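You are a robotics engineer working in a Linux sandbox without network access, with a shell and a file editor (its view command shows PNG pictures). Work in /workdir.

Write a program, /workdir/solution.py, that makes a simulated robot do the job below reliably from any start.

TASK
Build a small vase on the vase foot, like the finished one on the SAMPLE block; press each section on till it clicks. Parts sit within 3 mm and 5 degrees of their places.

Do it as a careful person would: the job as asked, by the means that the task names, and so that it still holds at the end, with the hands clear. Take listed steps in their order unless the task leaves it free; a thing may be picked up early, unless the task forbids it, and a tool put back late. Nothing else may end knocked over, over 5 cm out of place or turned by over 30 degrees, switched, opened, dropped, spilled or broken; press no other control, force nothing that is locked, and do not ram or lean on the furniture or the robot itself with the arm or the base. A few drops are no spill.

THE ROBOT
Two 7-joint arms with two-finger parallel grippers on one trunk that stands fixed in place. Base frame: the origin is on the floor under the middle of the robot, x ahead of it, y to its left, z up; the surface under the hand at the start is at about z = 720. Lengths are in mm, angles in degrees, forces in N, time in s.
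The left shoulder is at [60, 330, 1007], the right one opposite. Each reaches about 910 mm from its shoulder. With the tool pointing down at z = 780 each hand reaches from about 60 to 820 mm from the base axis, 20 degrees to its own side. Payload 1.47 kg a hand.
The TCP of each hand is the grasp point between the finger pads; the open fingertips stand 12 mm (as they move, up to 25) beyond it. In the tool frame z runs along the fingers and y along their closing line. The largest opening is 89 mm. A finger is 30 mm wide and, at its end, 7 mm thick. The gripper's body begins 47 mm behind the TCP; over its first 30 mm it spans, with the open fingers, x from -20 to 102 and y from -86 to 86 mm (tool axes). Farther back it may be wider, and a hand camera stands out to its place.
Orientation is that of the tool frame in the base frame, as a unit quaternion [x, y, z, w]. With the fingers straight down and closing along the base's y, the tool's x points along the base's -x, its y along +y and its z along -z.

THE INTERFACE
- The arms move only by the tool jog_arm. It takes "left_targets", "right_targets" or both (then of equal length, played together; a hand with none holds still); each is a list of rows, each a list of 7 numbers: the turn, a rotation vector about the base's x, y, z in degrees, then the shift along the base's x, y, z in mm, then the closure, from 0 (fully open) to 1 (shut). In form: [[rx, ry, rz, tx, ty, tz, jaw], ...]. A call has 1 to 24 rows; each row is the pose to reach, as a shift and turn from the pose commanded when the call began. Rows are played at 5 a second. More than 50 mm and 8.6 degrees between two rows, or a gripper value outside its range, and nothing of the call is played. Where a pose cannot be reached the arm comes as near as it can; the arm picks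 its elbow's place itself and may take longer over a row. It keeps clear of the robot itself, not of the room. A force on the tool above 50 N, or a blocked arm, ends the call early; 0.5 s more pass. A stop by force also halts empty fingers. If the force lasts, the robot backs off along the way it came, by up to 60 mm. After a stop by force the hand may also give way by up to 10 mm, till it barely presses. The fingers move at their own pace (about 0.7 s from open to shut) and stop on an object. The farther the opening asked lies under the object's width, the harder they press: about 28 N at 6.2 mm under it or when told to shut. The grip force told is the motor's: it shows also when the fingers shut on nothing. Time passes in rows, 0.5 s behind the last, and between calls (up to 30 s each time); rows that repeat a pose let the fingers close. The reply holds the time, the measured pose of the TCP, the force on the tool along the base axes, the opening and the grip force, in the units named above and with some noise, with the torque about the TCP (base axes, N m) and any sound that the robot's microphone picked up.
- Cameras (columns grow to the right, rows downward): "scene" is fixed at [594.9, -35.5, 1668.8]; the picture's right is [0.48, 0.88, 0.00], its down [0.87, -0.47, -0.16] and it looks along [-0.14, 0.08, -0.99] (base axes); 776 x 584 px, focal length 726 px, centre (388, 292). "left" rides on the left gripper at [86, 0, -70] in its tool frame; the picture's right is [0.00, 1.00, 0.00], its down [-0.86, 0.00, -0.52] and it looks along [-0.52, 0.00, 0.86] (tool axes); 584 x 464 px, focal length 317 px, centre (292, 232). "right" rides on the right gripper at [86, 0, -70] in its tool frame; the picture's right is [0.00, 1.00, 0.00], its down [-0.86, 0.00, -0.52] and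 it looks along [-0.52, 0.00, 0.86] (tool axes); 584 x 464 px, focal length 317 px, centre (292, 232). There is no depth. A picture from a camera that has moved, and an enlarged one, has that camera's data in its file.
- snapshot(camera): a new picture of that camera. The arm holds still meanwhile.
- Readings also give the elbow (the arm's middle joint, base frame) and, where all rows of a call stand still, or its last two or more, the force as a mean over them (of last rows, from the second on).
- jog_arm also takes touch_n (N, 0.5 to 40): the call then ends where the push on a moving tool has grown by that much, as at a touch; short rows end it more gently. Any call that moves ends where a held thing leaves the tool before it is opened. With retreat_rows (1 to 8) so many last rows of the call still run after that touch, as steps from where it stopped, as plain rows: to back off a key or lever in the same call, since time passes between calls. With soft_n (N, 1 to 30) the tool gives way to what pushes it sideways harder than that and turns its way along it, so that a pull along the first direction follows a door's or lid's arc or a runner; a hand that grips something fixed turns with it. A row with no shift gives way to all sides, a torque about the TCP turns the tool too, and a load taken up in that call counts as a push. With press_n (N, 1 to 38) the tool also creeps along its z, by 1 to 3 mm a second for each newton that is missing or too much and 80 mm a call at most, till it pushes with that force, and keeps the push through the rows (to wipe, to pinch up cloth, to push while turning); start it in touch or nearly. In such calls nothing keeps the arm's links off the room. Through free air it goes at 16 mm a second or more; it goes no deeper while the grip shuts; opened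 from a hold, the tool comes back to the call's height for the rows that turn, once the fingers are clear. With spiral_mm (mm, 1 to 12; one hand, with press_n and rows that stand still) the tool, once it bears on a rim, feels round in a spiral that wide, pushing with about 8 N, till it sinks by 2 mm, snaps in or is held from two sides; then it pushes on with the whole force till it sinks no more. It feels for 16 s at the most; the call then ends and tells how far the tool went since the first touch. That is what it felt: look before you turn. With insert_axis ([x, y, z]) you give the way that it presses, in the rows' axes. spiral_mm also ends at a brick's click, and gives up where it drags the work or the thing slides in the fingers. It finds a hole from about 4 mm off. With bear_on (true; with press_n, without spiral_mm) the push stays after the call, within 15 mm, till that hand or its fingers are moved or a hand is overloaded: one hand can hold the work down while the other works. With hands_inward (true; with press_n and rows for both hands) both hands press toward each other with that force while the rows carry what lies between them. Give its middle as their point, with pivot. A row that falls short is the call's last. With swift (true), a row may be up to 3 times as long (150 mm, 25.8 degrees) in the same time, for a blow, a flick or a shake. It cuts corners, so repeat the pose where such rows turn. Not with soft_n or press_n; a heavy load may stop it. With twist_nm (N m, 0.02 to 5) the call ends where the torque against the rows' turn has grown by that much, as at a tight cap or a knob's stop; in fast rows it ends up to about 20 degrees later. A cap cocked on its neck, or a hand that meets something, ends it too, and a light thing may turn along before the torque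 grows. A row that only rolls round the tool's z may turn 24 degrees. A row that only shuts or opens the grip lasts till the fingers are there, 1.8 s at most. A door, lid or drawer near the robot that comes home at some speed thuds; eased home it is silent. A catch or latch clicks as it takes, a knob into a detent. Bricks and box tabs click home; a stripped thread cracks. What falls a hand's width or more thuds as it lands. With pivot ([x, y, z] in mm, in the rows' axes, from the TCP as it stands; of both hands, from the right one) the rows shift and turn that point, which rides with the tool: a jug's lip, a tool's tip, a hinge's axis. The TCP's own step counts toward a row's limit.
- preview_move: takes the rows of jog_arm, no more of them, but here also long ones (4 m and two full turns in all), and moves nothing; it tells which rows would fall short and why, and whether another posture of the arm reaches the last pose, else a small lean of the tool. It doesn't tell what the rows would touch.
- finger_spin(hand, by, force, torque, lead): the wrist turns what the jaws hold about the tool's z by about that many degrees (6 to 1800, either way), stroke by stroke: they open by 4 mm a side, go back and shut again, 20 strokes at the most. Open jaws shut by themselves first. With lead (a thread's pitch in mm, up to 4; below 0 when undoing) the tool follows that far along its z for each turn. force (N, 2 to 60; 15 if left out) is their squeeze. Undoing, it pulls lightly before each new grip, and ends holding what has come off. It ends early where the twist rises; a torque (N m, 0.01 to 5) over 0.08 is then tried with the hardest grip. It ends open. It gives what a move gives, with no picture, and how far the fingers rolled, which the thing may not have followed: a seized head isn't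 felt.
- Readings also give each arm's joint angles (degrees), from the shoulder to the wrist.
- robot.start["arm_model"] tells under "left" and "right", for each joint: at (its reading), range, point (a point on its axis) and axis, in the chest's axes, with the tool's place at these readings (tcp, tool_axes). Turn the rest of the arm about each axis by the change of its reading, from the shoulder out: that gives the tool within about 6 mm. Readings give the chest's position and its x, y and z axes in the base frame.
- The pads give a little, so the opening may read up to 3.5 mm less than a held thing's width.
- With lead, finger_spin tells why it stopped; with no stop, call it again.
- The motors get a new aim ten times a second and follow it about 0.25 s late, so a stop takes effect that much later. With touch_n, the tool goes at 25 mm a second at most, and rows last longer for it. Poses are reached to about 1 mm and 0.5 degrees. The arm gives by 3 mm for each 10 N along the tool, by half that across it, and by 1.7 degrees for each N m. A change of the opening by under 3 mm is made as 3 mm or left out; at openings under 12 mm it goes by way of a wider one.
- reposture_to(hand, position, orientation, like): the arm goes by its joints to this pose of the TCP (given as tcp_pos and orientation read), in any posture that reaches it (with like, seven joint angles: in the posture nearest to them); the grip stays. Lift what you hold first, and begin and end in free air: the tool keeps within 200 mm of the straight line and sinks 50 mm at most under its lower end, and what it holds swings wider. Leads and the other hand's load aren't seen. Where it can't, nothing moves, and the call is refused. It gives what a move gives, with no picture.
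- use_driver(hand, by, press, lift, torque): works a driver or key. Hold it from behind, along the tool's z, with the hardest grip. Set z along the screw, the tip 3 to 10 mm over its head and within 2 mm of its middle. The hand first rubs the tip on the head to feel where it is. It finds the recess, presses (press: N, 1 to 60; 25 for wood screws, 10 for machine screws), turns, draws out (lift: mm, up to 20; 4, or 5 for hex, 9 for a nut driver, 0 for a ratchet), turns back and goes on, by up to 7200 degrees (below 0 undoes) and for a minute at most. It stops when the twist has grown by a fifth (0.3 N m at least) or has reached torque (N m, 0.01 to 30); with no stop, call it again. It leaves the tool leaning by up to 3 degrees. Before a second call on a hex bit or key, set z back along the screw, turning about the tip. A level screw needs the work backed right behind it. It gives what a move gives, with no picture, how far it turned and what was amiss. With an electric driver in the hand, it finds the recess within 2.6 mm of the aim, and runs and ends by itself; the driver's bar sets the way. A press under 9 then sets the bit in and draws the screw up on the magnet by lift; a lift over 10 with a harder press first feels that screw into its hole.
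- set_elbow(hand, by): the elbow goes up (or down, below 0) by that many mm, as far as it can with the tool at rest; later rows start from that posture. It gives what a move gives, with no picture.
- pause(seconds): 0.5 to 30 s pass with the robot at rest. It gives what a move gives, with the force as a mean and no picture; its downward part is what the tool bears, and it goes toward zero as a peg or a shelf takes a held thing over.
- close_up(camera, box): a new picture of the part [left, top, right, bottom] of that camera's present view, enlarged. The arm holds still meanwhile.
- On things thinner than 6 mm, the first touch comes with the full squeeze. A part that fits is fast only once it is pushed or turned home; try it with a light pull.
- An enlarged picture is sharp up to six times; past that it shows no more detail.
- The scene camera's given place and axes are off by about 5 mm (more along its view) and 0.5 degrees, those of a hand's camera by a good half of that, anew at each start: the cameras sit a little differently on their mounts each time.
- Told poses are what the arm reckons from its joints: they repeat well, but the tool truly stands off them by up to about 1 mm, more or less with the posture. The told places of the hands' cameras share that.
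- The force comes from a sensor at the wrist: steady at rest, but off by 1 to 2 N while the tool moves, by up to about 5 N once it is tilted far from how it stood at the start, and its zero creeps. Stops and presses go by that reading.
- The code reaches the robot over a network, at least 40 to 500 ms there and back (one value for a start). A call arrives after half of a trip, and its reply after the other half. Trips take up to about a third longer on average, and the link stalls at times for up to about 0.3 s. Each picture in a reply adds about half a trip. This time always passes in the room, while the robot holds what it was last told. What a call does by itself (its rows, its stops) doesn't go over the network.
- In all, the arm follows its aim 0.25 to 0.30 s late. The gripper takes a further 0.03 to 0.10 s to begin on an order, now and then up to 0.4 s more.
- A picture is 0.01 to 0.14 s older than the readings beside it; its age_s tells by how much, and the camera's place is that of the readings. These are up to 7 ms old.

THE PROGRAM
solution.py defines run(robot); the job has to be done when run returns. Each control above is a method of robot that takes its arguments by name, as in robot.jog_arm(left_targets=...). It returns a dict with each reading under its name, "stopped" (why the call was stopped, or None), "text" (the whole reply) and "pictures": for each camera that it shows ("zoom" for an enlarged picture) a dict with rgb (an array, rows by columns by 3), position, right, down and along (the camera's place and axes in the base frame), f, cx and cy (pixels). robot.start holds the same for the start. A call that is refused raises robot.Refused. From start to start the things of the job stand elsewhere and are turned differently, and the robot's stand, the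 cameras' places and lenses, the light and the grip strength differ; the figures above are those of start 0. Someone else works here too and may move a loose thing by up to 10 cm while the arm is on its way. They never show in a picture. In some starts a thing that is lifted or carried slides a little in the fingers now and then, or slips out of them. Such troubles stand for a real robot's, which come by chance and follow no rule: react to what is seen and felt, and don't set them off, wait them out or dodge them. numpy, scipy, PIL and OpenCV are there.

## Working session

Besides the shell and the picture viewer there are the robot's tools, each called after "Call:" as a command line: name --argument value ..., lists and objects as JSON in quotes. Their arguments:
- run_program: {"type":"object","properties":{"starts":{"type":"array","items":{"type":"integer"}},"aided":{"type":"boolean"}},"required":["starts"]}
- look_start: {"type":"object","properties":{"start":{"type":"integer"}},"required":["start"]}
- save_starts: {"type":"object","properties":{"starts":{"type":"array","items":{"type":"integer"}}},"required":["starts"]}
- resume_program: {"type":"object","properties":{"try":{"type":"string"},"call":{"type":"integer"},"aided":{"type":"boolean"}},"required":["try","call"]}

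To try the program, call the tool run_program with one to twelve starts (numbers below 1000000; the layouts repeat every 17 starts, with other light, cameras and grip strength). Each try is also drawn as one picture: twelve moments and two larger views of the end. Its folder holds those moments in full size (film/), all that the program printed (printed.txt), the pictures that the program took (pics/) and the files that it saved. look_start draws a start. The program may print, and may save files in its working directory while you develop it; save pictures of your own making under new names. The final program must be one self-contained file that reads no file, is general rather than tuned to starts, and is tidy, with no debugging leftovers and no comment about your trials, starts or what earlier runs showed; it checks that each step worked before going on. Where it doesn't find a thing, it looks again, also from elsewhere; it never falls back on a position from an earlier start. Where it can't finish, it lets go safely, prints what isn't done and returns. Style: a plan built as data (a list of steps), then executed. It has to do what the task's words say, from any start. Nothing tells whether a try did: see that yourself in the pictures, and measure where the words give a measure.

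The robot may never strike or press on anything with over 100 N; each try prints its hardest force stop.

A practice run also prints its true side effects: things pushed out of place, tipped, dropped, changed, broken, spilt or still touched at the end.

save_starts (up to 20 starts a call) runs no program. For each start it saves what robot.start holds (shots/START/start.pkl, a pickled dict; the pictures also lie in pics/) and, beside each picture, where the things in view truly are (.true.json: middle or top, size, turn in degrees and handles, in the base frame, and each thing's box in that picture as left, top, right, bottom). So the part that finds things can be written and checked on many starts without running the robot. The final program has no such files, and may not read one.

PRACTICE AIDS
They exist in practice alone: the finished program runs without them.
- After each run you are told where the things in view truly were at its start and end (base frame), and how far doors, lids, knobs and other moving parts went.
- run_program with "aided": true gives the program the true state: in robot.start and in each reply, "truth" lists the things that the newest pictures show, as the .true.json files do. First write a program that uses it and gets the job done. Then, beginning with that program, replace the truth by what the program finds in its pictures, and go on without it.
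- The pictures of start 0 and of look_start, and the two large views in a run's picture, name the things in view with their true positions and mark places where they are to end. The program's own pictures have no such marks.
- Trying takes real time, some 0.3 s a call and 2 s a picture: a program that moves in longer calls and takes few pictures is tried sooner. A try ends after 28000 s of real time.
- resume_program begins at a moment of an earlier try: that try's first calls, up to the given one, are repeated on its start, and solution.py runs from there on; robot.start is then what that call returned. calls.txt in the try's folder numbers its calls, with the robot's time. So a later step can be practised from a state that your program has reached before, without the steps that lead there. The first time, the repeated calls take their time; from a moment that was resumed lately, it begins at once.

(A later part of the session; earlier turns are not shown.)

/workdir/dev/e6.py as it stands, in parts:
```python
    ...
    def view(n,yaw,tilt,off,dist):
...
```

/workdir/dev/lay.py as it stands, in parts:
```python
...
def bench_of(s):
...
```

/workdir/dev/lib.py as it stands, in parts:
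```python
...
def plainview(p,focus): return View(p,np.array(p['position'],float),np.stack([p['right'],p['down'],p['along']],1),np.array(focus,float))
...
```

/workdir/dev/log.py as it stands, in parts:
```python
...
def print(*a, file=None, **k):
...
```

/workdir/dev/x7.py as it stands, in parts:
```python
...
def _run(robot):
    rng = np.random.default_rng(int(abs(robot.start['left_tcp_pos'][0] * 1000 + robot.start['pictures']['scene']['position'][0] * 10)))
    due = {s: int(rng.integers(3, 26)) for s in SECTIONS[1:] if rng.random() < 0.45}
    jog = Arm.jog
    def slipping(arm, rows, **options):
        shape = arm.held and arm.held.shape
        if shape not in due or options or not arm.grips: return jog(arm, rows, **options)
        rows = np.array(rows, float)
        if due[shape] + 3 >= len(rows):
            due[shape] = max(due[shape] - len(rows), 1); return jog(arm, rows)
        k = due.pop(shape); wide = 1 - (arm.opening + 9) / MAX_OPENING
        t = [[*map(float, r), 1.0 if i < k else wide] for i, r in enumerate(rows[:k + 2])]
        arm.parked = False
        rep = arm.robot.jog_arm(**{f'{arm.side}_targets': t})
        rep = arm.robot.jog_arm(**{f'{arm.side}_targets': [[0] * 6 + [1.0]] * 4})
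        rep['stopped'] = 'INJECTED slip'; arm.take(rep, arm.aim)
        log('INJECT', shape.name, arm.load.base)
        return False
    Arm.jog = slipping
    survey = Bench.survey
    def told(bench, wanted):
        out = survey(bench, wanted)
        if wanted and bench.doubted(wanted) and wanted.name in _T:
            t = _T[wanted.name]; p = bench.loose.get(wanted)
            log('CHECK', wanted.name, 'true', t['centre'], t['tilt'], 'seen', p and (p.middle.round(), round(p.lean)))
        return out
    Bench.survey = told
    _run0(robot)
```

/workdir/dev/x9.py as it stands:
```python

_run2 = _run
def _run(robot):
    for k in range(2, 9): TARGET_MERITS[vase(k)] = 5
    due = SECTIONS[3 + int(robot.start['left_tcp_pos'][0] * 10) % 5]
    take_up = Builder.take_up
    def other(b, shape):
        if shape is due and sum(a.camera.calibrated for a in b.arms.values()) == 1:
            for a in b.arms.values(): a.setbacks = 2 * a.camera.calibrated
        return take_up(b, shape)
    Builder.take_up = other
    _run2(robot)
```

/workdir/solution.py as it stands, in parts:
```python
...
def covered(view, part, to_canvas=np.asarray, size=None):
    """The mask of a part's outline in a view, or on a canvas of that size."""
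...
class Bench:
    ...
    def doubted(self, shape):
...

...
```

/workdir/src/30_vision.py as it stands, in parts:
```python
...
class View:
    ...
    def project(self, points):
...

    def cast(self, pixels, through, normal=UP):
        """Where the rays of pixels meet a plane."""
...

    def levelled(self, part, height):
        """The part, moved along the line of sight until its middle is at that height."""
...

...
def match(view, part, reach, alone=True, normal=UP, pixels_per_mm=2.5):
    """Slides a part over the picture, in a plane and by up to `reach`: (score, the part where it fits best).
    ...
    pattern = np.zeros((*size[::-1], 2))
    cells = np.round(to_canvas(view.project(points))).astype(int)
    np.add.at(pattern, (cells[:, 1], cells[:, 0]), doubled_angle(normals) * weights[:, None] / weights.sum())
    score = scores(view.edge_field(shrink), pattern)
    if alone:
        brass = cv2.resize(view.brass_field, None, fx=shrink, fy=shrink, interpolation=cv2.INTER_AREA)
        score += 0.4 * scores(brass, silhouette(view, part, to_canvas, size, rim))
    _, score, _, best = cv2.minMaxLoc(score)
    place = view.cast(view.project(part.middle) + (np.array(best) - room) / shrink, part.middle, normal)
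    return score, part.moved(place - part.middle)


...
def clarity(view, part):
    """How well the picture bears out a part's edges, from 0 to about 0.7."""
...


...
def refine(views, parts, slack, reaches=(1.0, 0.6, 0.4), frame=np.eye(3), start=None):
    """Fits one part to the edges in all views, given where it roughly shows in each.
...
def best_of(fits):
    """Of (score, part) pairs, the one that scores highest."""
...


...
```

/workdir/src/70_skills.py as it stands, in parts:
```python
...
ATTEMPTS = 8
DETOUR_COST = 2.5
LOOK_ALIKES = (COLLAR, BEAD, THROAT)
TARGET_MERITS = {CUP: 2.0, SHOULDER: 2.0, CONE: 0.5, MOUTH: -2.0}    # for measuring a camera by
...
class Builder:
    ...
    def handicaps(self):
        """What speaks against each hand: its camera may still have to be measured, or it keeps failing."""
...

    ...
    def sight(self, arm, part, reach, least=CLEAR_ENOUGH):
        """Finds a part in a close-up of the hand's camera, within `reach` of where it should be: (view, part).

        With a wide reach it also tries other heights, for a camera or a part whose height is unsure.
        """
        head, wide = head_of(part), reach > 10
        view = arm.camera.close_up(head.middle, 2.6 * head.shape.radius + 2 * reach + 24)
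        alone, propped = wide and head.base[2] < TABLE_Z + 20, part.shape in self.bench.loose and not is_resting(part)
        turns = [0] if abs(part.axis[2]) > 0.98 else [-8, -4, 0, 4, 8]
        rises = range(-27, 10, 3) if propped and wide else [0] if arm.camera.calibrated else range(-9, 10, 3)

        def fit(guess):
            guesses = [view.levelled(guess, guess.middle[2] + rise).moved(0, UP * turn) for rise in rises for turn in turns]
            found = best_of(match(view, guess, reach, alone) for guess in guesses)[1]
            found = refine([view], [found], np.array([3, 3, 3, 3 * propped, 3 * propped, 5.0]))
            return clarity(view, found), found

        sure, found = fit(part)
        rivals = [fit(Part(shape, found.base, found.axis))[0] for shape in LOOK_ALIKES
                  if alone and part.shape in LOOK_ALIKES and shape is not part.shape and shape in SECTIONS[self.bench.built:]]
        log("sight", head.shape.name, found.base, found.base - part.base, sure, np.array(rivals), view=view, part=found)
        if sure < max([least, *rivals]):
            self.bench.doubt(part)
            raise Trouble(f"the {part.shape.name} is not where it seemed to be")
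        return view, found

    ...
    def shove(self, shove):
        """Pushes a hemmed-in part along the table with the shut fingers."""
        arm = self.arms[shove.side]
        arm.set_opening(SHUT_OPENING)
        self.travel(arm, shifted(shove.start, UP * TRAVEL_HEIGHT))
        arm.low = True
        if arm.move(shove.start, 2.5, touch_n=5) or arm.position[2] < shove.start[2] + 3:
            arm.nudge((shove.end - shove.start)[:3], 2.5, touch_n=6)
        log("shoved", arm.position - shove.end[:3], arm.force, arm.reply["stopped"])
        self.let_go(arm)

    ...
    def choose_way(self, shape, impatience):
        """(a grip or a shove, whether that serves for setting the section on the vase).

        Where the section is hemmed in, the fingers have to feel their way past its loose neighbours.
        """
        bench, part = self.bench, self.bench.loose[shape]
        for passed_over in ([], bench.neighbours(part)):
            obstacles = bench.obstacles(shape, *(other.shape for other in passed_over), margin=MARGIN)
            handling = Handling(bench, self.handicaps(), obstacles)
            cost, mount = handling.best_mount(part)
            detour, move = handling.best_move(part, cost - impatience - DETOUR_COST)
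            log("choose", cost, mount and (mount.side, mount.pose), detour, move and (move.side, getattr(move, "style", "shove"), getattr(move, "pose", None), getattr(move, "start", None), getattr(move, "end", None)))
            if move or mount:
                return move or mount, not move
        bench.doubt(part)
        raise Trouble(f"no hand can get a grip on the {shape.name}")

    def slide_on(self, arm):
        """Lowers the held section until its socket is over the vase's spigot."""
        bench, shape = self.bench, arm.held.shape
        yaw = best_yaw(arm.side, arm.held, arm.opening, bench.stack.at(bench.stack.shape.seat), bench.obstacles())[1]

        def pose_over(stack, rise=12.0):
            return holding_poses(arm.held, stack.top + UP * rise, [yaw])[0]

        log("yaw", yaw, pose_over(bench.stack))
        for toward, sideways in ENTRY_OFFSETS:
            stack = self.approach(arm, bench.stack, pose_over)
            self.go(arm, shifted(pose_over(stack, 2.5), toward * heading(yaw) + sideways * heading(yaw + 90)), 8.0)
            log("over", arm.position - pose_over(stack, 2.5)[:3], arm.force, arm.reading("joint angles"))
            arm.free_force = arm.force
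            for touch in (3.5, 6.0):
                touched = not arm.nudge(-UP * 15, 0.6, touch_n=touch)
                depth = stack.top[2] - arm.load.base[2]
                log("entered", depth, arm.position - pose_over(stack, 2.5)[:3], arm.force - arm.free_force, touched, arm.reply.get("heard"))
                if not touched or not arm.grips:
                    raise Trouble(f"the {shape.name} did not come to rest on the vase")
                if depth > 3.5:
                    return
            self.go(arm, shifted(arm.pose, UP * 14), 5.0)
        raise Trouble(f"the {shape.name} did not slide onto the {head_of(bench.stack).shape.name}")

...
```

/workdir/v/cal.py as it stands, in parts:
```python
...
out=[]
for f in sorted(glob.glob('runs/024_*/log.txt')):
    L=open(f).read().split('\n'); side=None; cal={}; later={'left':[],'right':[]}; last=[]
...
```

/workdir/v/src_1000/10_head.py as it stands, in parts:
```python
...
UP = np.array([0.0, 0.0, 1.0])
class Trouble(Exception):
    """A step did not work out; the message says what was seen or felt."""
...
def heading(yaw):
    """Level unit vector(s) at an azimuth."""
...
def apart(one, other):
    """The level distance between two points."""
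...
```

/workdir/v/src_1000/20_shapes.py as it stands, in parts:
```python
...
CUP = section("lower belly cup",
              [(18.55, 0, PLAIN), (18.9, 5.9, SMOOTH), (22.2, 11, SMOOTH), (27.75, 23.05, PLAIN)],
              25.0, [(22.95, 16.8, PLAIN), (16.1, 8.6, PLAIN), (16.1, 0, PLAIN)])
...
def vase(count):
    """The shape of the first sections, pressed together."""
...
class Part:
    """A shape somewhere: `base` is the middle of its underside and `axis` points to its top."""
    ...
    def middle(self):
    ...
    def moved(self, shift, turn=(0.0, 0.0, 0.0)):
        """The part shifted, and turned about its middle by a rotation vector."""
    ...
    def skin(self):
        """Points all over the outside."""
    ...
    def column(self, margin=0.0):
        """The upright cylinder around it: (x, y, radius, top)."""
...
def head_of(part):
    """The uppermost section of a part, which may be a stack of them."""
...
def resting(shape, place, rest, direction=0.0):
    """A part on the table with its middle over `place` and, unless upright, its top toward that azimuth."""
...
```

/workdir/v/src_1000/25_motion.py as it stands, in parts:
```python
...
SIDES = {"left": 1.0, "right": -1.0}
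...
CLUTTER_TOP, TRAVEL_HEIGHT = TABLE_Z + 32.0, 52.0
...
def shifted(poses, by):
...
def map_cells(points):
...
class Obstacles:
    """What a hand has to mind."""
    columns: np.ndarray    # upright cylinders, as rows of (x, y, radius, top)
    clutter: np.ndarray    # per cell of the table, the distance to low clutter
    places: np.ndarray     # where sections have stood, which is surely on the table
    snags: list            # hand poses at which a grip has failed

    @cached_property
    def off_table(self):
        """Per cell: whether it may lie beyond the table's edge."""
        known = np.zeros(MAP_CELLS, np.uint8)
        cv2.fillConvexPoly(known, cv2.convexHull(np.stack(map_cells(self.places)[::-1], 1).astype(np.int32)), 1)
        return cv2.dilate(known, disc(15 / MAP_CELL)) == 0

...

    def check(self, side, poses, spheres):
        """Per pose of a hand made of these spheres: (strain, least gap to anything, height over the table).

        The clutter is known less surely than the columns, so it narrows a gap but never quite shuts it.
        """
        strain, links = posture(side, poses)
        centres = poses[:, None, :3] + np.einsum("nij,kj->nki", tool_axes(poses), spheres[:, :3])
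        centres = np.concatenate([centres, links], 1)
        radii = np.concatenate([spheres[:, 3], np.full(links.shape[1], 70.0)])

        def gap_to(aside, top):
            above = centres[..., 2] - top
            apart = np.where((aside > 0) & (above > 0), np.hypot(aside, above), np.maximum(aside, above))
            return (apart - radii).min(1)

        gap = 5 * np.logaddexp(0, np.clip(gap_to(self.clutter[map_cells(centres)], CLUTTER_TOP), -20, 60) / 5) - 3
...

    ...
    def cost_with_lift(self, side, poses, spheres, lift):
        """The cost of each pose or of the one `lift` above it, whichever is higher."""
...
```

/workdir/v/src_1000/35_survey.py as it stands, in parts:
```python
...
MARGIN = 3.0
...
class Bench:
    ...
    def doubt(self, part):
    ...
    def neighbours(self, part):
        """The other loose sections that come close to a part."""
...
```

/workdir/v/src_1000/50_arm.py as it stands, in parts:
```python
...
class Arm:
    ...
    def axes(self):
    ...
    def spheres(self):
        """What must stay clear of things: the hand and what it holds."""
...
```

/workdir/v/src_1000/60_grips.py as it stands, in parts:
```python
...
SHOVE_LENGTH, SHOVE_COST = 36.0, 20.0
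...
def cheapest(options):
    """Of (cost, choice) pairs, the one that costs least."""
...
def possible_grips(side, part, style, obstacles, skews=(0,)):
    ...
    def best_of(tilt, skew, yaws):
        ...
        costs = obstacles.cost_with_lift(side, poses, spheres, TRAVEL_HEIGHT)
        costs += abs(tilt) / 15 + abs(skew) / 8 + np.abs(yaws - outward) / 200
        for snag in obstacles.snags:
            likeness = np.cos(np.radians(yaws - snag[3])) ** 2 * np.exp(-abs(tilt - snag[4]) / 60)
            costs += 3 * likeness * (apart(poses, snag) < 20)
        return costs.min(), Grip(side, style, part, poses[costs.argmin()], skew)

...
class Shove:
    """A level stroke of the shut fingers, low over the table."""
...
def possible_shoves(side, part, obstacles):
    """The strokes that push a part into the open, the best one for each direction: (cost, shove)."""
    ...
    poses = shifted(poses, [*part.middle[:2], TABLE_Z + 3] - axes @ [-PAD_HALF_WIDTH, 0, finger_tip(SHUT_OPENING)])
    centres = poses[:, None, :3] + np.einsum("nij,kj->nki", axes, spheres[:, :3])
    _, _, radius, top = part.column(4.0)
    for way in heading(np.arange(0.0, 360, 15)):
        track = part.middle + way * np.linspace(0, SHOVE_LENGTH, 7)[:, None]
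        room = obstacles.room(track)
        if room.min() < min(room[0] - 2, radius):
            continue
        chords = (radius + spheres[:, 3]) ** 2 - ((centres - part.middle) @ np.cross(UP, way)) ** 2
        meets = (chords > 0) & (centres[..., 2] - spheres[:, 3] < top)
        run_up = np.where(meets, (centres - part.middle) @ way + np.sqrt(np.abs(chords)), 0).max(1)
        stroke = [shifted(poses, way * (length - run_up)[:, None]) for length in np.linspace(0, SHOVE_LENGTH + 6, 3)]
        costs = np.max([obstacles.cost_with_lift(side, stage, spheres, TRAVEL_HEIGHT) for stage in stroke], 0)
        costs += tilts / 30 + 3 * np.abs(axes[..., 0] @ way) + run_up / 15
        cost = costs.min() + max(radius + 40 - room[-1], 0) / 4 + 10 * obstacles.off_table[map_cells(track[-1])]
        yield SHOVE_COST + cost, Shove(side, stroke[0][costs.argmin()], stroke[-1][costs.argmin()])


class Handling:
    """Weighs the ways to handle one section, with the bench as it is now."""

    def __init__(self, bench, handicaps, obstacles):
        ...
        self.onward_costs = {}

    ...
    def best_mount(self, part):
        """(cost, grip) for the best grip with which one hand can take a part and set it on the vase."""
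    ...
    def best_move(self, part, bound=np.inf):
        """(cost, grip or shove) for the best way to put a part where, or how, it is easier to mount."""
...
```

View /workdir/v/a.png

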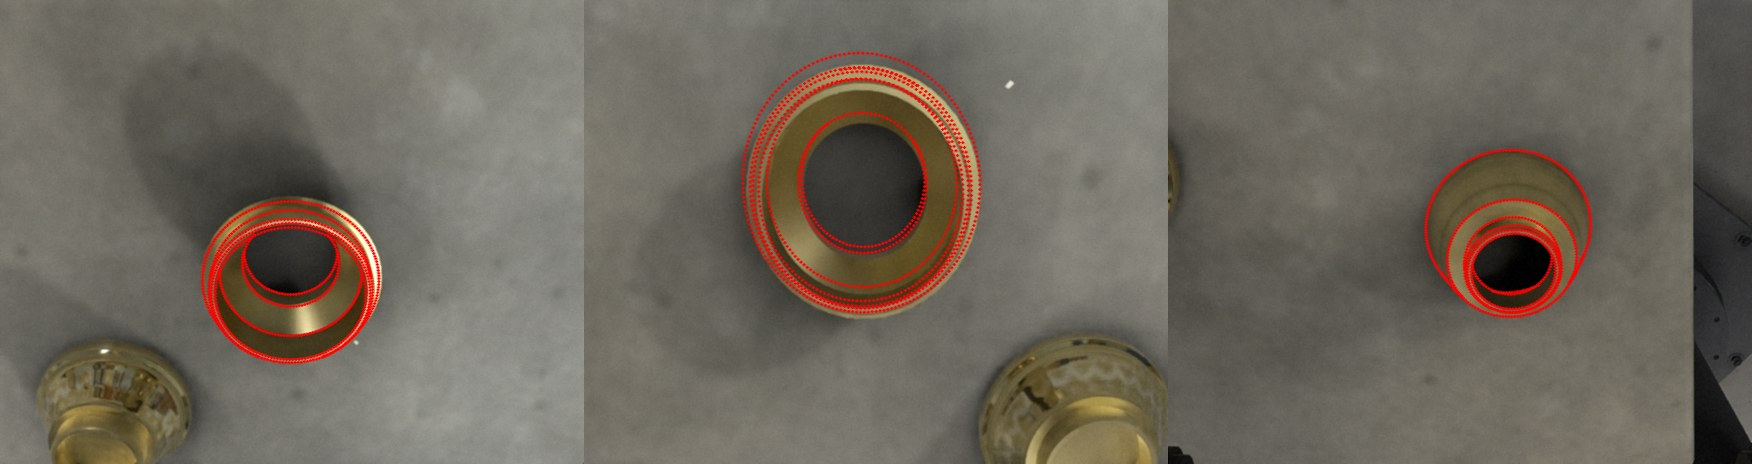

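```bash
cd /workdir && python3 - <<'E'
import re
p='src/30_vision.py'; s=open(p).read()
s=s.replace("""    place = view.cast(view.project(part.middle) + (np.array(best) - room) / shrink, part.middle, normal)
    return score, part.moved(place - part.middle)""","""    anchor = np.average(points, 0, weights)
    return score, part.moved(view.cast(view.project(anchor) + (np.array(best) - room) / shrink, anchor, normal) - anchor)""")
open(p,'w').write(s)
E
cat > dev/t8.py <<'E'
exec(open('dev/lib.py').read())
def log(*a,**k): pass
def load(run,n,focus):
    j=json.load(open(f'runs/{run}/pics/{n:03d}_zoom.json')); j['rgb']=np.array(Image.open(f'runs/{run}/pics/{n:03d}_zoom.png').convert('RGB'))
    return plainview(j,focus)
def fit(view,part,reach,stages):
    alone=head_of(part).base[2]<740
    found=part
    for span,rises in stages:
        found=best_of(match(view,view.levelled(found,found.middle[2]+r),span or reach,alone) for r in rises)[1]
    found=refine([view],[found],np.array([3,3,3,0,0,5.0]))
    return round(clarity(view,found),2),found.base
R=range(-9,10,3)
for run,n,part,reach in [('025_start60',20,Part(CUP,np.array([649.75,-217.42,720])),26),('025_start60',23,Part(CUP,np.array([634.7,-219.5,720])),13)]+[('025_start62',n,Part(vase(7),np.array([467.9,-187.4,720])),13) for n in (338,341,343,354,356,375,377,379,381,383)]:
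    v=load(run,n,head_of(part).middle)
    t=time.time(); a=fit(v,part,reach,[(0,R)]); t1=time.time(); b=fit(v,part,reach,[(0,R),(4,R)]); t2=time.time(); c=fit(v,part,reach,[(0,R),(4,(-3,0,3))])
    print(run,n,a,b,c,round(t1-t,1),round(t2-t1,1))
E
python3 dev/t8.py
```

```text
025_start60 20 (np.float64(0.36), array([ 635.1 , -219.02,  724.28])) (np.float64(0.56), array([ 637.97, -218.53,  728.44])) (np.float64(0.33), array([ 635.01, -218.26,  723.16])) 0.3 0.2
025_start60 23 (np.float64(0.54), array([ 638.89, -226.65,  728.67])) (np.float64(0.54), array([ 638.87, -226.58,  728.54])) (np.float64(0.54), array([ 638.87, -226.58,  728.54])) 0.4 0.2
025_start62 338 (np.float64(0.35), array([ 467.35, -187.53,  721.86])) (np.float64(0.35), array([ 467.35, -187.53,  721.86])) (np.float64(0.35), array([ 467.35, -187.53,  721.86])) 0.4 0.4
025_start62 341 (np.float64(0.34), array([ 467.85, -192.59,  721.04])) (np.float64(0.34), array([ 467.82, -192.62,  721.12])) (np.float64(0.34), array([ 467.82, -192.62,  721.12])) 0.3 0.4
025_start62 343 (np.float64(0.4), array([ 466.96, -193.  ,  721.42])) (np.float64(0.4), array([ 466.96, -193.  ,  721.43])) (np.float64(0.4), array([ 466.96, -193.  ,  721.43])) 0.3 0.4
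025_start62 354 (np.float64(0.35), array([ 467.09, -187.69,  721.76])) (np.float64(0.35), array([ 467.07, -187.7 ,  721.72])) (np.float64(0.35), array([ 467.07, -187.7 ,  721.72])) 0.4 0.5
025_start62 356 (np.float64(0.3), array([ 467.76, -192.59,  720.86])) (np.float64(0.34), array([ 467.58, -192.69,  721.1 ])) (np.float64(0.34), array([ 467.58, -192.69,  721.1 ])) 0.5 0.4
025_start62 375 (np.float64(0.4), array([ 467.06, -192.97,  721.88])) (np.float64(0.4), array([ 467.06, -192.95,  721.85])) (np.float64(0.4), array([ 467.06, -192.95,  721.85])) 0.4 0.4
025_start62 377 (np.float64(0.37), array([ 467.08, -189.18,  722.05])) (np.float64(0.38), array([ 467.06, -189.19,  722.14])) (np.float64(0.38), array([ 467.06, -189.19,  722.14])) 0.3 0.3
025_start62 379 (np.float64(0.36), array([ 465.76, -188.25,  723.17])) (np.float64(0.36), array([ 465.74, -188.25,  723.12])) (np.float64(0.36), array([ 465.74, -188.25,  723.12])) 0.4 0.6
025_start62 381 (np.float64(0.4), array([ 464.09, -187.54,  722.66])) (np.float64(0.4), array([ 464.09, -187.54,  722.66])) (np.float64(0.4), array([ 464.09, -187.54,  722.66])) 0.6 0.4
025_start62 383 (np.float64(0.38), array([ 461.99, -188.07,  721.8 ])) (np.float64(0.38), array([ 461.99, -188.09,  721.78])) (np.float64(0.38), array([ 461.99, -188.09,  721.78])) 0.4 0.5
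```

```bash
cd /workdir && python3 - <<'E'
p='src/70_skills.py'; s=open(p).read()
old=s[s.index("        def fit(guess):\n"):s.index("        sure, found = fit(part)")]
new='''        def fit(guess):
            height = guess.middle[2]
            for span in (reach, 4) if wide else (reach,):
                guesses = [view.levelled(guess, height + rise).moved(0, UP * turn) for rise in rises for turn in turns]
                guess = best_of(match(view, guess, span, alone) for guess in guesses)[1]
            found = refine([view], [guess], np.array([3, 3, 3, 3 * propped, 3 * propped, 5.0]))
            return clarity(view, found), found

'''
s=s.replace(old,new)
old=s[s.index("        bench, part = self.bench, self.bench.loose[shape]\n        for passed_over"):s.index("    def slide_on")]
new='''        bench, part, best = self.bench, self.bench.loose[shape], (np.inf, None)
        for passed_over, surcharge in (([], 0), (bench.neighbours(part), SQUEEZE_COST)):
            if best[0] > surcharge:
                obstacles = bench.obstacles(shape, *(other.shape for other in passed_over), margin=MARGIN)
                handling = Handling(bench, self.handicaps(), obstacles)
                cost, mount = handling.best_mount(part)
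                detour, move = handling.best_move(part, cost - impatience - DETOUR_COST)
                log("choose", cost, mount and (mount.side, mount.pose), detour, move and (move.side, getattr(move, "style", "shove"), getattr(move, "pose", None), getattr(move, "start", None), getattr(move, "end", None)))
                best = cheapest([best, (surcharge + (detour if move else cost), (move or mount, not move))])
        if best[1] is None:
            bench.doubt(part)
            raise Trouble(f"no hand can get a grip on the {shape.name}")
        return best[1]

'''
s=s.replace(old,new)
s=s.replace("DETOUR_COST = 2.5\n","DETOUR_COST, SQUEEZE_COST = 2.5, 30.0\n")
s=s.replace('''        log("shoved", arm''','''        self.bench.snags.append(shove.start)
        log("shoved", arm''')
open(p,'w').write(s)

p='src/60_grips.py'; s=open(p).read()
old=s[s.index("    centres = poses[:, None, :3] + np.einsum(\"nij,kj->nki\", axes, spheres[:, :3])\n    _, _, radius, top"):s.index("class Handling")]
new='''    centres = poses[:, None, :3] + np.einsum("nij,kj->nki", axes, spheres[:, :3])
    radius, top = part.column(4.0)[2:]
    low = (centres[..., 2] - spheres[:, 3] < top).any(0)
    offsets = (part.skin()[::2] - centres[:, low, None]).astype(np.float32)
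    excess = np.sum(offsets ** 2, 3) - spheres[low, 3:] ** 2
    for way in heading(np.arange(0.0, 360, 15)):
        track = part.middle + way * np.linspace(0, SHOVE_LENGTH, 7)[:, None]
        room = obstacles.room(track)
        if room.min() < min(room[0] - 2, radius):
            continue
        ahead = offsets @ way
        run_up = np.where(ahead ** 2 > excess, np.sqrt(np.abs(ahead ** 2 - excess)) - ahead, 0).max((1, 2))
        stroke = [shifted(poses, way * (length - run_up)[:, None]) for length in np.linspace(-6, SHOVE_LENGTH, 3)]
        costs = np.max([obstacles.cost_with_lift(side, stage, spheres, TRAVEL_HEIGHT) for stage in stroke], 0)
        costs += tilts / 30 + 3 * np.abs(axes[..., 0] @ way) + run_up / 15 + 2 * obstacles.snagged(stroke[0])
        cost = costs.min() + max(radius + 40 - room[-1], 0) / 4 + 10 * obstacles.off_table[map_cells(track[-1])]
        yield SHOVE_COST + cost, Shove(side, stroke[0][costs.argmin()], stroke[-1][costs.argmin()])


'''
s=s.replace(old,new)
s=s.replace('''        costs += abs(tilt) / 15 + abs(skew) / 8 + np.abs(yaws - outward) / 200
        for snag in obstacles.snags:
            likeness = np.cos(np.radians(yaws - snag[3])) ** 2 * np.exp(-abs(tilt - snag[4]) / 60)
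            costs += 3 * likeness * (apart(poses, snag) < 20)
''','''        costs += abs(tilt) / 15 + abs(skew) / 8 + np.abs(yaws - outward) / 200 + obstacles.snagged(poses)
''')
open(p,'w').write(s)

p='src/25_motion.py'; s=open(p).read()
s=s.replace('''    def check(self, side, poses, spheres):''','''    def snagged(self, poses):
        """What it costs each pose to be like those that have been tried in vain."""
        return sum(3 * np.cos(np.radians(poses[:, 3] - snag[3])) ** 2 * np.exp(-np.abs(poses[:, 4] - snag[4]) / 60)
                   * (apart(poses, snag) < 20) for snag in self.snags)

    def check(self, side, poses, spheres):''')
s=s.replace("hand poses at which a grip has failed","hand poses that have been tried in vain")
open(p,'w').write(s)
p='src/35_survey.py'; s=open(p).read()
s=s.replace("hand poses at which a grip has failed","hand poses that have been tried in vain")
open(p,'w').write(s)
E
cat dev/lay.py | head -50; sed -n 1,60p dev/mc4.py
```

```text
exec(open('dev/lib.py').read())
def log(*a,**k): pass
D=pickle.load(open('data/survey.pkl','rb'))
import os
def bench_of(s):
    s=17+s%17
    f=f'data/bench{s}.pkl'
    sc,out,T=D[s]
    b=Bench.__new__(Bench); b.errors=[(np.zeros(3),np.zeros(3))]; b.built=1; b.snags=[]; b.doubts=[]
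    b.loose={sh:resting(sh,np.array(T[sh.name]['centre']),sh.rests[0]) for sh in SECTIONS[1:]}
    b.loose[THROAT]=resting(THROAT,np.array(T['throat tube']['centre']),THROAT.rests[1],pickle.load(open(f'data/tube{s}.pkl','rb')))
    b.stack=Part(vase(1),np.array([*T['vase foot']['centre'][:2],720.]))
    if not os.path.exists(f):
        v=plainview(sc,[500,0,720]); base=find_sample(v).base
        if 'small sample vase' in T: base=np.array([*T['small sample vase']['centre'][:2],748.])
        pickle.dump((base,find_clutter(v)),open(f,'wb'))
    base,cl=pickle.load(open(f,'rb'))
    b.sample=Part(vase(9),base); b.clutter=distance_map(cl)
    b.places=[p.middle for p in b.loose.values()]+[b.stack.base]
    return b
def advance(b,n=1):
    for _ in range(n):
        del b.loose[SECTIONS[b.built]]; b.built+=1; b.stack=Part(vase(b.built),b.stack.base)
exec(open('dev/mc.py').read())
n=collections.Counter()
for i in range(N):
    s,b,p,kind,gap,rest=random_case()
    if kind not in('stack','sample','part') or gap>5: continue
    c=(b.stack if kind=='stack' else b.sample).base
    row=[s,p.shape.name,round(rest[0]),kind,gap,'bearing',round(azimuth(p.middle-c)),c[:2].round()]
    h=Handling(b,H,b.obstacles(p.shape)); g=h.grips(p,grip_styles(p),(0,-15,15,-30,30))
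    if g and g[0][0]<14: n[kind,'easy']+=1; continue
    out='grip'
    for k in range(4):
        h=Handling(b,H,b.obstacles(p.shape)); c1,g=h.best_mount(p); d,m=h.best_move(p,c1-2*k-DETOUR_COST)
        if not isinstance(m,Shove): row.append(f'{c1:.0f}/{d:.0f}'); out=out if (m or g) else 'NONE'; break
        way=unit(m.end[:3]-m.start[:3]); row.append(f'shove{d:.0f}/t{m.start[4]:.0f}'); p=p.moved(way*SHOVE_LENGTH); out='shoved'
    else: out='LOOP'
    n[kind,out]+=1
    print(*row,out,flush=True)
print(sorted(n.items()))
```

```bash
cd /workdir && cat > dev/t9.py <<'E'
exec(open('dev/lay.py').read())
b=bench_of(67)
print({s.name:p.middle.round() for s,p in b.loose.items()})
for d in range(0,360,45):
    b.snags=[]
    p=resting(CUP,np.array([565,10.]),[r for r in CUP.rests if 15<r[0]<30][0],d); b.loose[CUP]=p
    t=time.time()
    h=Handling(b,{'left':0,'right':0},b.obstacles(CUP,margin=3))
    c,m=cheapest(o for side in SIDES for o in possible_shoves(side,p,h.obstacles)); t=time.time()-t
    print(d,round(c,1),m and (m.start,m.end),round(t,1), h.best_move(p)[0])
E
python3 dev/t9.py; sed -n 1,30p dev/mc.py | cut -c1-170; timeout 500 python3 dev/mc4.py 1 150 2>&1 | tail -30
```

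```text
{'lower belly cup': array([598.,  -8., 736.]), 'belly ring': array([629., 140., 736.]), 'shoulder ring': array([564., -98., 736.]), 'neck cone': array([515., -20., 740.]), 'neck collar': array([ 451., -134.,  733.]), 'neck bead': array([476.,  91., 733.]), 'throat tube': array([541.,  65., 730.]), 'fluted mouth': array([398., -30., 734.])}
0 32.8 (array([520.95,  29.33, 752.24, -56.05,  40.  ]), array([561.52,  18.46, 752.24, -56.05,  40.  ])) 0.8 10.357588528732846
45 32.6 (array([ 507.66,   25.36,  747.75, -107.36,    0.  ]), array([ 548.23,   14.49,  747.75, -107.36,    0.  ])) 0.7 11.474390610728125
90 32.6 (array([517.41,  33.94, 752.24, -92.36,  40.  ]), array([557.98,  23.07, 752.24, -92.36,  40.  ])) 0.7 9.820543620319839
135 32.5 (array([ 507.26,   25.47,  747.75, -107.36,    0.  ]), array([ 547.83,   14.6 ,  747.75, -107.36,    0.  ])) 0.6 32.52964533724769
180 32.1 (array([524.85,  28.29, 752.24, -56.05,  40.  ]), array([565.42,  17.42, 752.24, -56.05,  40.  ])) 0.8 30.095543159322595
225 32.9 (array([517.03,  34.04, 752.24, -92.36,  40.  ]), array([557.6 ,  23.17, 752.24, -92.36,  40.  ])) 0.7 9.459513482666189
270 33.1 (array([ 521.  ,   32.74,  752.24, -122.36,   40.  ]), array([ 561.57,   21.87,  752.24, -122.36,   40.  ])) 0.8 11.543000736628665
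315 32.6 (array([ 507.44,   25.42,  747.75, -107.36,    0.  ]), array([ 548.01,   14.55,  747.75, -107.36,    0.  ])) 0.8 5.182565245857601
exec(open('dev/lay.py').read())
import collections
rng=np.random.default_rng(int(sys.argv[1])); N=int(sys.argv[2]); H={'left':0,'right':0}
res=collections.defaultdict(list); bad=[]
def random_case():
    s=rng.integers(17); b=bench_of(s); k=rng.integers(1,9); advance(b,k-1); sh=SECTIONS[k]; del b.loose[sh]
    kind=rng.choice(['stack','stack','sample','part','free'])
    rest=sh.rests[rng.integers(len(sh.rests))]; p=resting(sh,np.zeros(3),rest,rng.uniform(0,360)); w=heading(rng.uniform(0,360))
    gap=rng.choice([0,5,15,30])
    if kind=='part' and not b.loose: kind='free'
    if kind=='stack': c,r=b.stack.base,29.4
    elif kind=='sample': c,r=b.sample.base,48
    elif kind=='part': o=list(b.loose.values())[rng.integers(len(b.loose))]; c,r=o.middle,o.shape.radius*(1.3 if o.shape is THROAT else 1)
    else: pl=np.array(b.places); c,r=(pl[rng.integers(len(pl))]+b.stack.base)/2,30
    ext=(-(p.skin()-p.middle)@w).max()
    p=p.moved((c+w*(r+gap+ext))*[1,1,0])
    ob=b.obstacles()
    if ob.clutter[map_cells(p.middle)]<ext-8 or any(apart(p.middle,col)<col[2]-3+min(sh.radius,sh.height/2)-1 for col in ob.columns): return random_case()
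    b.loose[sh]=p
    return s,b,p,kind,gap,rest
8 throat tube 4 sample 0 bearing -53 [714. -49.] inf/26 grip
8 lower belly cup 22 part 5 bearing 157 [714. -49.] 25/20 grip
12 neck collar 90 stack 5 bearing 40 [377. 345.] inf/34 grip
8 neck collar 90 stack 0 bearing -77 [550.  45.] inf/36 grip
4 neck collar -90 part 5 bearing 169 [ 714. -191.] inf/36 grip
2 neck bead -24 sample 0 bearing 99 [750. -85.] inf/49 grip
4 throat tube 4 stack 0 bearing -126 [757. -33.] shove49/t56 inf/9 shoved
12 throat tube -90 stack 0 bearing 122 [377. 345.] shove60/t56 inf/23 shoved
7 throat tube 4 sample 0 bearing -26 [785. -49.] inf/inf NONE
14 fluted mouth 28 sample 0 bearing 24 [714. -49.] inf/inf NONE
0 throat tube -90 stack 0 bearing 1 [553. -65.] inf/inf NONE
3 fluted mouth 90 stack 5 bearing 172 [335. 202.] shove45/t56 9/5 shoved
6 lower belly cup 90 sample 5 bearing -3 [ 679. -155.] inf/27 grip
6 neck collar -90 sample 0 bearing 151 [ 679. -155.] inf/31 grip
9 neck bead 18 stack 5 bearing -13 [ 560. -169.] shove44/t56 shove30/t56 inf/9 shoved
4 neck bead 18 part 0 bearing 166 [ 714. -191.] 23/21 grip
13 throat tube -90 stack 0 bearing 49 [ 591. -148.] inf/inf NONE
12 throat tube 4 stack 0 bearing -141 [377. 345.] inf/23 grip
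12 lower belly cup -22 stack 0 bearing -1 [377. 345.] inf/37 grip
4 shoulder ring 90 stack 0 bearing -69 [757. -33.] inf/inf NONE
12 neck bead 90 stack 5 bearing 129 [377. 345.] 30/23 grip
14 neck collar 90 sample 5 bearing -2 [714. -49.] inf/inf NONE
5 neck collar 90 stack 0 bearing 40 [524. -66.] shove66/t56 24/20 shoved
4 throat tube 90 stack 5 bearing -129 [757. -33.] shove56/t56 shove66/t56 inf/inf NONE
[((np.str_('part'), 'easy'), 9), ((np.str_('part'), 'grip'), 3), ((np.str_('sample'), 'NONE'), 3), ((np.str_('sample'), 'easy'), 3), ((np.str_('sample'), 'grip'), 4), ((np.str_('stack'), 'NONE'), 4), ((np.str_('stack'), 'easy'), 15), ((np.str_('stack'), 'grip'), 5), ((np.str_('stack'), 'shoved'), 5)]
```

```bash
cd /workdir && cat dev/drops.py | head -40; for f in runs/0{1,2}*/log.txt; do awk -v F=$f '/ grip /{g=$1} /^(put|press).*held thing left/{m=$0; getline; getline; sub(/put on the /,"",m); sub(/: the .* stopped in/,"",m); sub(/: the held.*/,"",m); print F, g, m, $0}' $f; done | sed -E 's/ +/ /g; s/runs\///; s/\/log.txt//' | cut -c1-170
```

```text
exec(open('dev/lib.py').read())
def log(*a,**k): pass
def unpack(d):
    v=View.__new__(View); v.rgb=d['rgb'].astype(np.float32); v.f=d['f']; v.centre=d['centre']; v.size=np.array(v.rgb.shape[1::-1]); v.eye=d['eye']; v.axes=d['axes']; v.scale=d['scale']; v.fields={}; v.accounted_for=[]
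    v.screens=[Fingers(**d['fingers'])] if d['fingers'] else []
    return v
FILES=sorted(glob.glob('runs/021_*/drop*.pkl'))
def rec(f): return pickle.load(open(f,'rb'))
022_start42 [246s neck cone row 5 (left hand) [247s c160] recover 0.0 [468.5 85.3 829.1] [468.19 85.47 770.94]
022_start42 [494s throat tube row 5 (left hand) [496s c291] recover 0.0 [358.8 -65.2 799.7] [396.34 -71.6 781.46]
022_start45 [807s neck bead row 3 (left hand) [836s c372] recover 0.0 [ 469.5 -128.8 926.6] [ 457.85 -143.82 891.49]
024_start53 [230s neck cone row 5 (right hand) [232s c158] recover 0.0 [670.5 -52. 832.8] [668.46 -53.18 772.63]
024_start56 [635s fluted mouth row 5 (right hand) [637s c378] recover 22.0 [500.9 67.5 807. ] [501.34 67.47 771.96]
025_start64 [333s shoulder ring row 10 (left hand) [338s c208] recover 0.0 [ 471.5 -152.7 837.2] [ 469.93 -150.62 784.77]
025_start64 [789s fluted mouth row 14 (right hand) [794s c455] recover 0.0 [ 519.1 -142.4 864.9] [ 520.94 -142.21 829.32]
025_start64 [832s fluted mouth row 16 (left hand) [845s c477] recover 0.0 [492.1 -4.8 784.8] [468.91 4.73 763.32]
025_start64 [890s fluted mouth row 5 (right hand) [891s c496] recover 0.0 [491.7 -63.5 801.6] [514.31 -63.39 781.59]
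025_start67 [81s lower belly cup row 5 (right hand) [82s c52] recover 0.0 [600.4 -9.3 821. ] [597.98 -8.03 771.11]
025_start67 [136s lower belly cup row 5 (right hand) [138s c74] recover 0.0 [599.3 -8.6 820.3] [596.74 -6.82 770.72]
025_start70 [422s neck collar row 8 (right hand) [427s c216] recover 0.0 [ 490.2 -153.7 846.1] [ 489.29 -154.35 802.83]
025_start70 [776s fluted mouth row 5 (left hand) [781s c389] recover 0.0 [603.8 41.4 818.5] [602.13 43.06 782.31]awk: fatal: cannot open file `runs/01*/log.txt' for reading: No such file or directory
```

```bash
cd /workdir && awk '/INJECT fluted/{f=1} f' runs/025_start65/log.txt | sed -E 's/ +/ /g' | cut -c1-200 | head -34
```

```text
[592s c334] INJECT fluted mouth [559.56 115.28 890.01]
put on the fluted mouth: the left hand stopped short: INJECTED slip
[592s c334] ===== put on the fluted mouth 1
[592s c334] recover 0.0 [559. 115.2 924.6] [559.56 115.28 890.01]
[606s c341] stack 0.96
[606s c342] search fluted mouth []
[606s c342] CHECK fluted mouth true [-454.0, 444.0, 14.0] 180 seen None
[606s c342] survey ['fluted mouth'] {} [611.54 75.25 720. ]
[621s c345] sight fluted mouth [608.58 79.52 908.51] [-2.96 4.27 0.36] 0.13 [] #62
[632s c347] lookout left [ 621.91 67.98 1080. -25. 25. ]
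[632s c348] search fluted mouth []
[642s c350] lookout right [ 621.91 -67.98 1080. 25. 25. ]
[642s c352] search fluted mouth []
[657s c354] lookout left [ 478.4 293.39 1080. -5. 25. ]
[657s c355] search fluted mouth []
[660s c356] lookout left [ 356.98 33.02 1080. -45. 25. ]
[660s c357] search fluted mouth []
[673s c360] lookout right [ 356.98 -33.02 1080. 45. 25. ]
[673s c362] search fluted mouth [((0.41), ([ 530., -425., 738.]), 67)]
[673s c362] choose 7.75 ('right', ([ 516.01, -438.88, 747.86, 44.78, 56. ])) 3.8 ('right', 'girth', ([ 521.07, -433.85, 750.93, 44.78, 0. ]), None, None)
[687s c364] sight fluted mouth [ 540.16 -433.45 705.33] [ 1.42 -17.13 -27.26] 0.28 [] #63
[690s c366] sight fluted mouth [ 538.67 -432.58 705.32] [-1.49 0.86 -0.01] 0.42 [] #64
[690s c366] both [ 522.49 -448.89 720.12] [ 0.06 -0.06 -0.01] [-0.65 -0.64 0.41] 0.23 0.53 TRUE [-454.0, 444.0, 14.0] 180
[696s c368] down [-0.09 0.19 0.5 ] [-0.6 0.3 -0.5] None
[698s c369] grip 0.0 50.0 [-0.29 0.19 -0.2 ] [-0.7 0.2 -0.6] 22.6
put on the fluted mouth: the fingers did not close on the fluted mouth
[698s c369] ===== put on the fluted mouth 2
[705s c374] stack 0.95
[705s c375] search fluted mouth []
[705s c375] CHECK fluted mouth true [-454.0, 444.0, 14.0] 180 seen (([ 530., -441., 711.]), 66)
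[705s c375] survey ['fluted mouth'] {'fluted mouth': (([ 530., -441., 711.]), 66)} [611.55 75.25 720. ]
[716s c377] sight fluted mouth [614.66 75.64 907.57] [ 3.11 0.39 -0.58] 0.21 [] #65
[718s c378] lookout left [ 621.91 67.98 1080. -25. 25. ]
[718s c380] search fluted mouth []
```

```bash
cd /workdir && python3 -c "
from PIL import Image
import glob,re
fs=['runs/025_start65/fit063.jpg','runs/025_start65/fit064.jpg']
for s in (66,69):
    L=open(f'runs/025_start{s}/log.txt').read()
    L=L[L.rindex('INJECT '+('fluted' if s==66 else 'neck collar')):]
    n=[int(x) for x in re.findall(r'sight (?:fluted|neck col).*#(\d+)',L)][1:3]
    fs+=[f'runs/025_start{s}/fit{k:03d}.jpg' for k in n]
ims=[Image.open(f) for f in fs]
w,h=ims[0].size
M=Image.new('RGB',(3*w,2*h))
for i,im in enumerate(ims): M.paste(im,((i%3)*w,(i//3)*h))
M.save('v/a.png'); print(fs)"
```

```text
['runs/025_start65/fit063.jpg', 'runs/025_start65/fit064.jpg', 'runs/025_start66/fit069.jpg', 'runs/025_start66/fit070.jpg', 'runs/025_start69/fit044.jpg', 'runs/025_start69/fit045.jpg']
```

View /workdir/v/a.png

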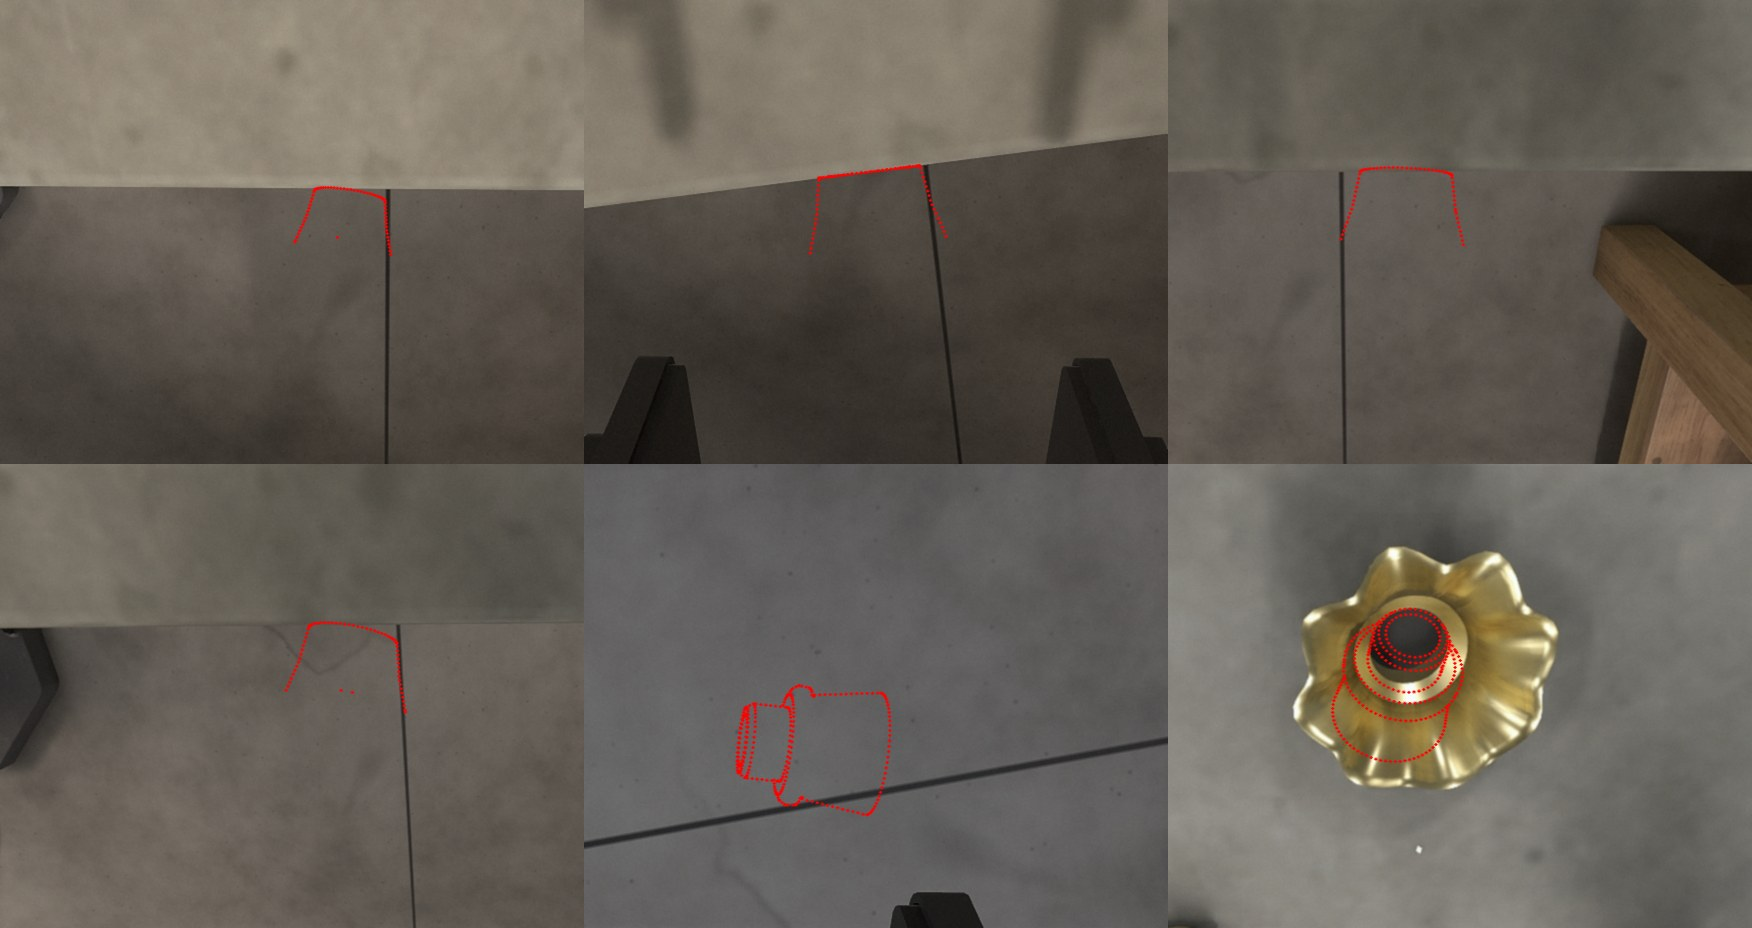

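```bash
cd /workdir && python3 - <<'E'
p='src/70_skills.py'; s=open(p).read()
s=s.replace('''            return clarity(view, found), found

        sure, found = fit(part)''','''            return (credit if alone and self.bench.doubted(part.shape) else clarity)(view, found), found

        sure, found = fit(part)''')
s=s.replace('''np.array(rivals), view=view, part=found)''','''np.array(rivals), 'cover', np.sum(view.brass_field * covered(view, found)) / (covered(view, found).sum() + 1), view=view, part=found)''')
open(p,'w').write(s)
E
sed -i 's/rng.integers(3, 26)/rng.integers(3, 19)/; s/rng.random() < 0.45/rng.random() < 0.5/' dev/x7.py; cat src/*.py dev/log.py dev/x7.py dev/x9.py > solution.py; python3 -c "import ast;ast.parse(open('solution.py').read())"
```

```text
(no output)
```

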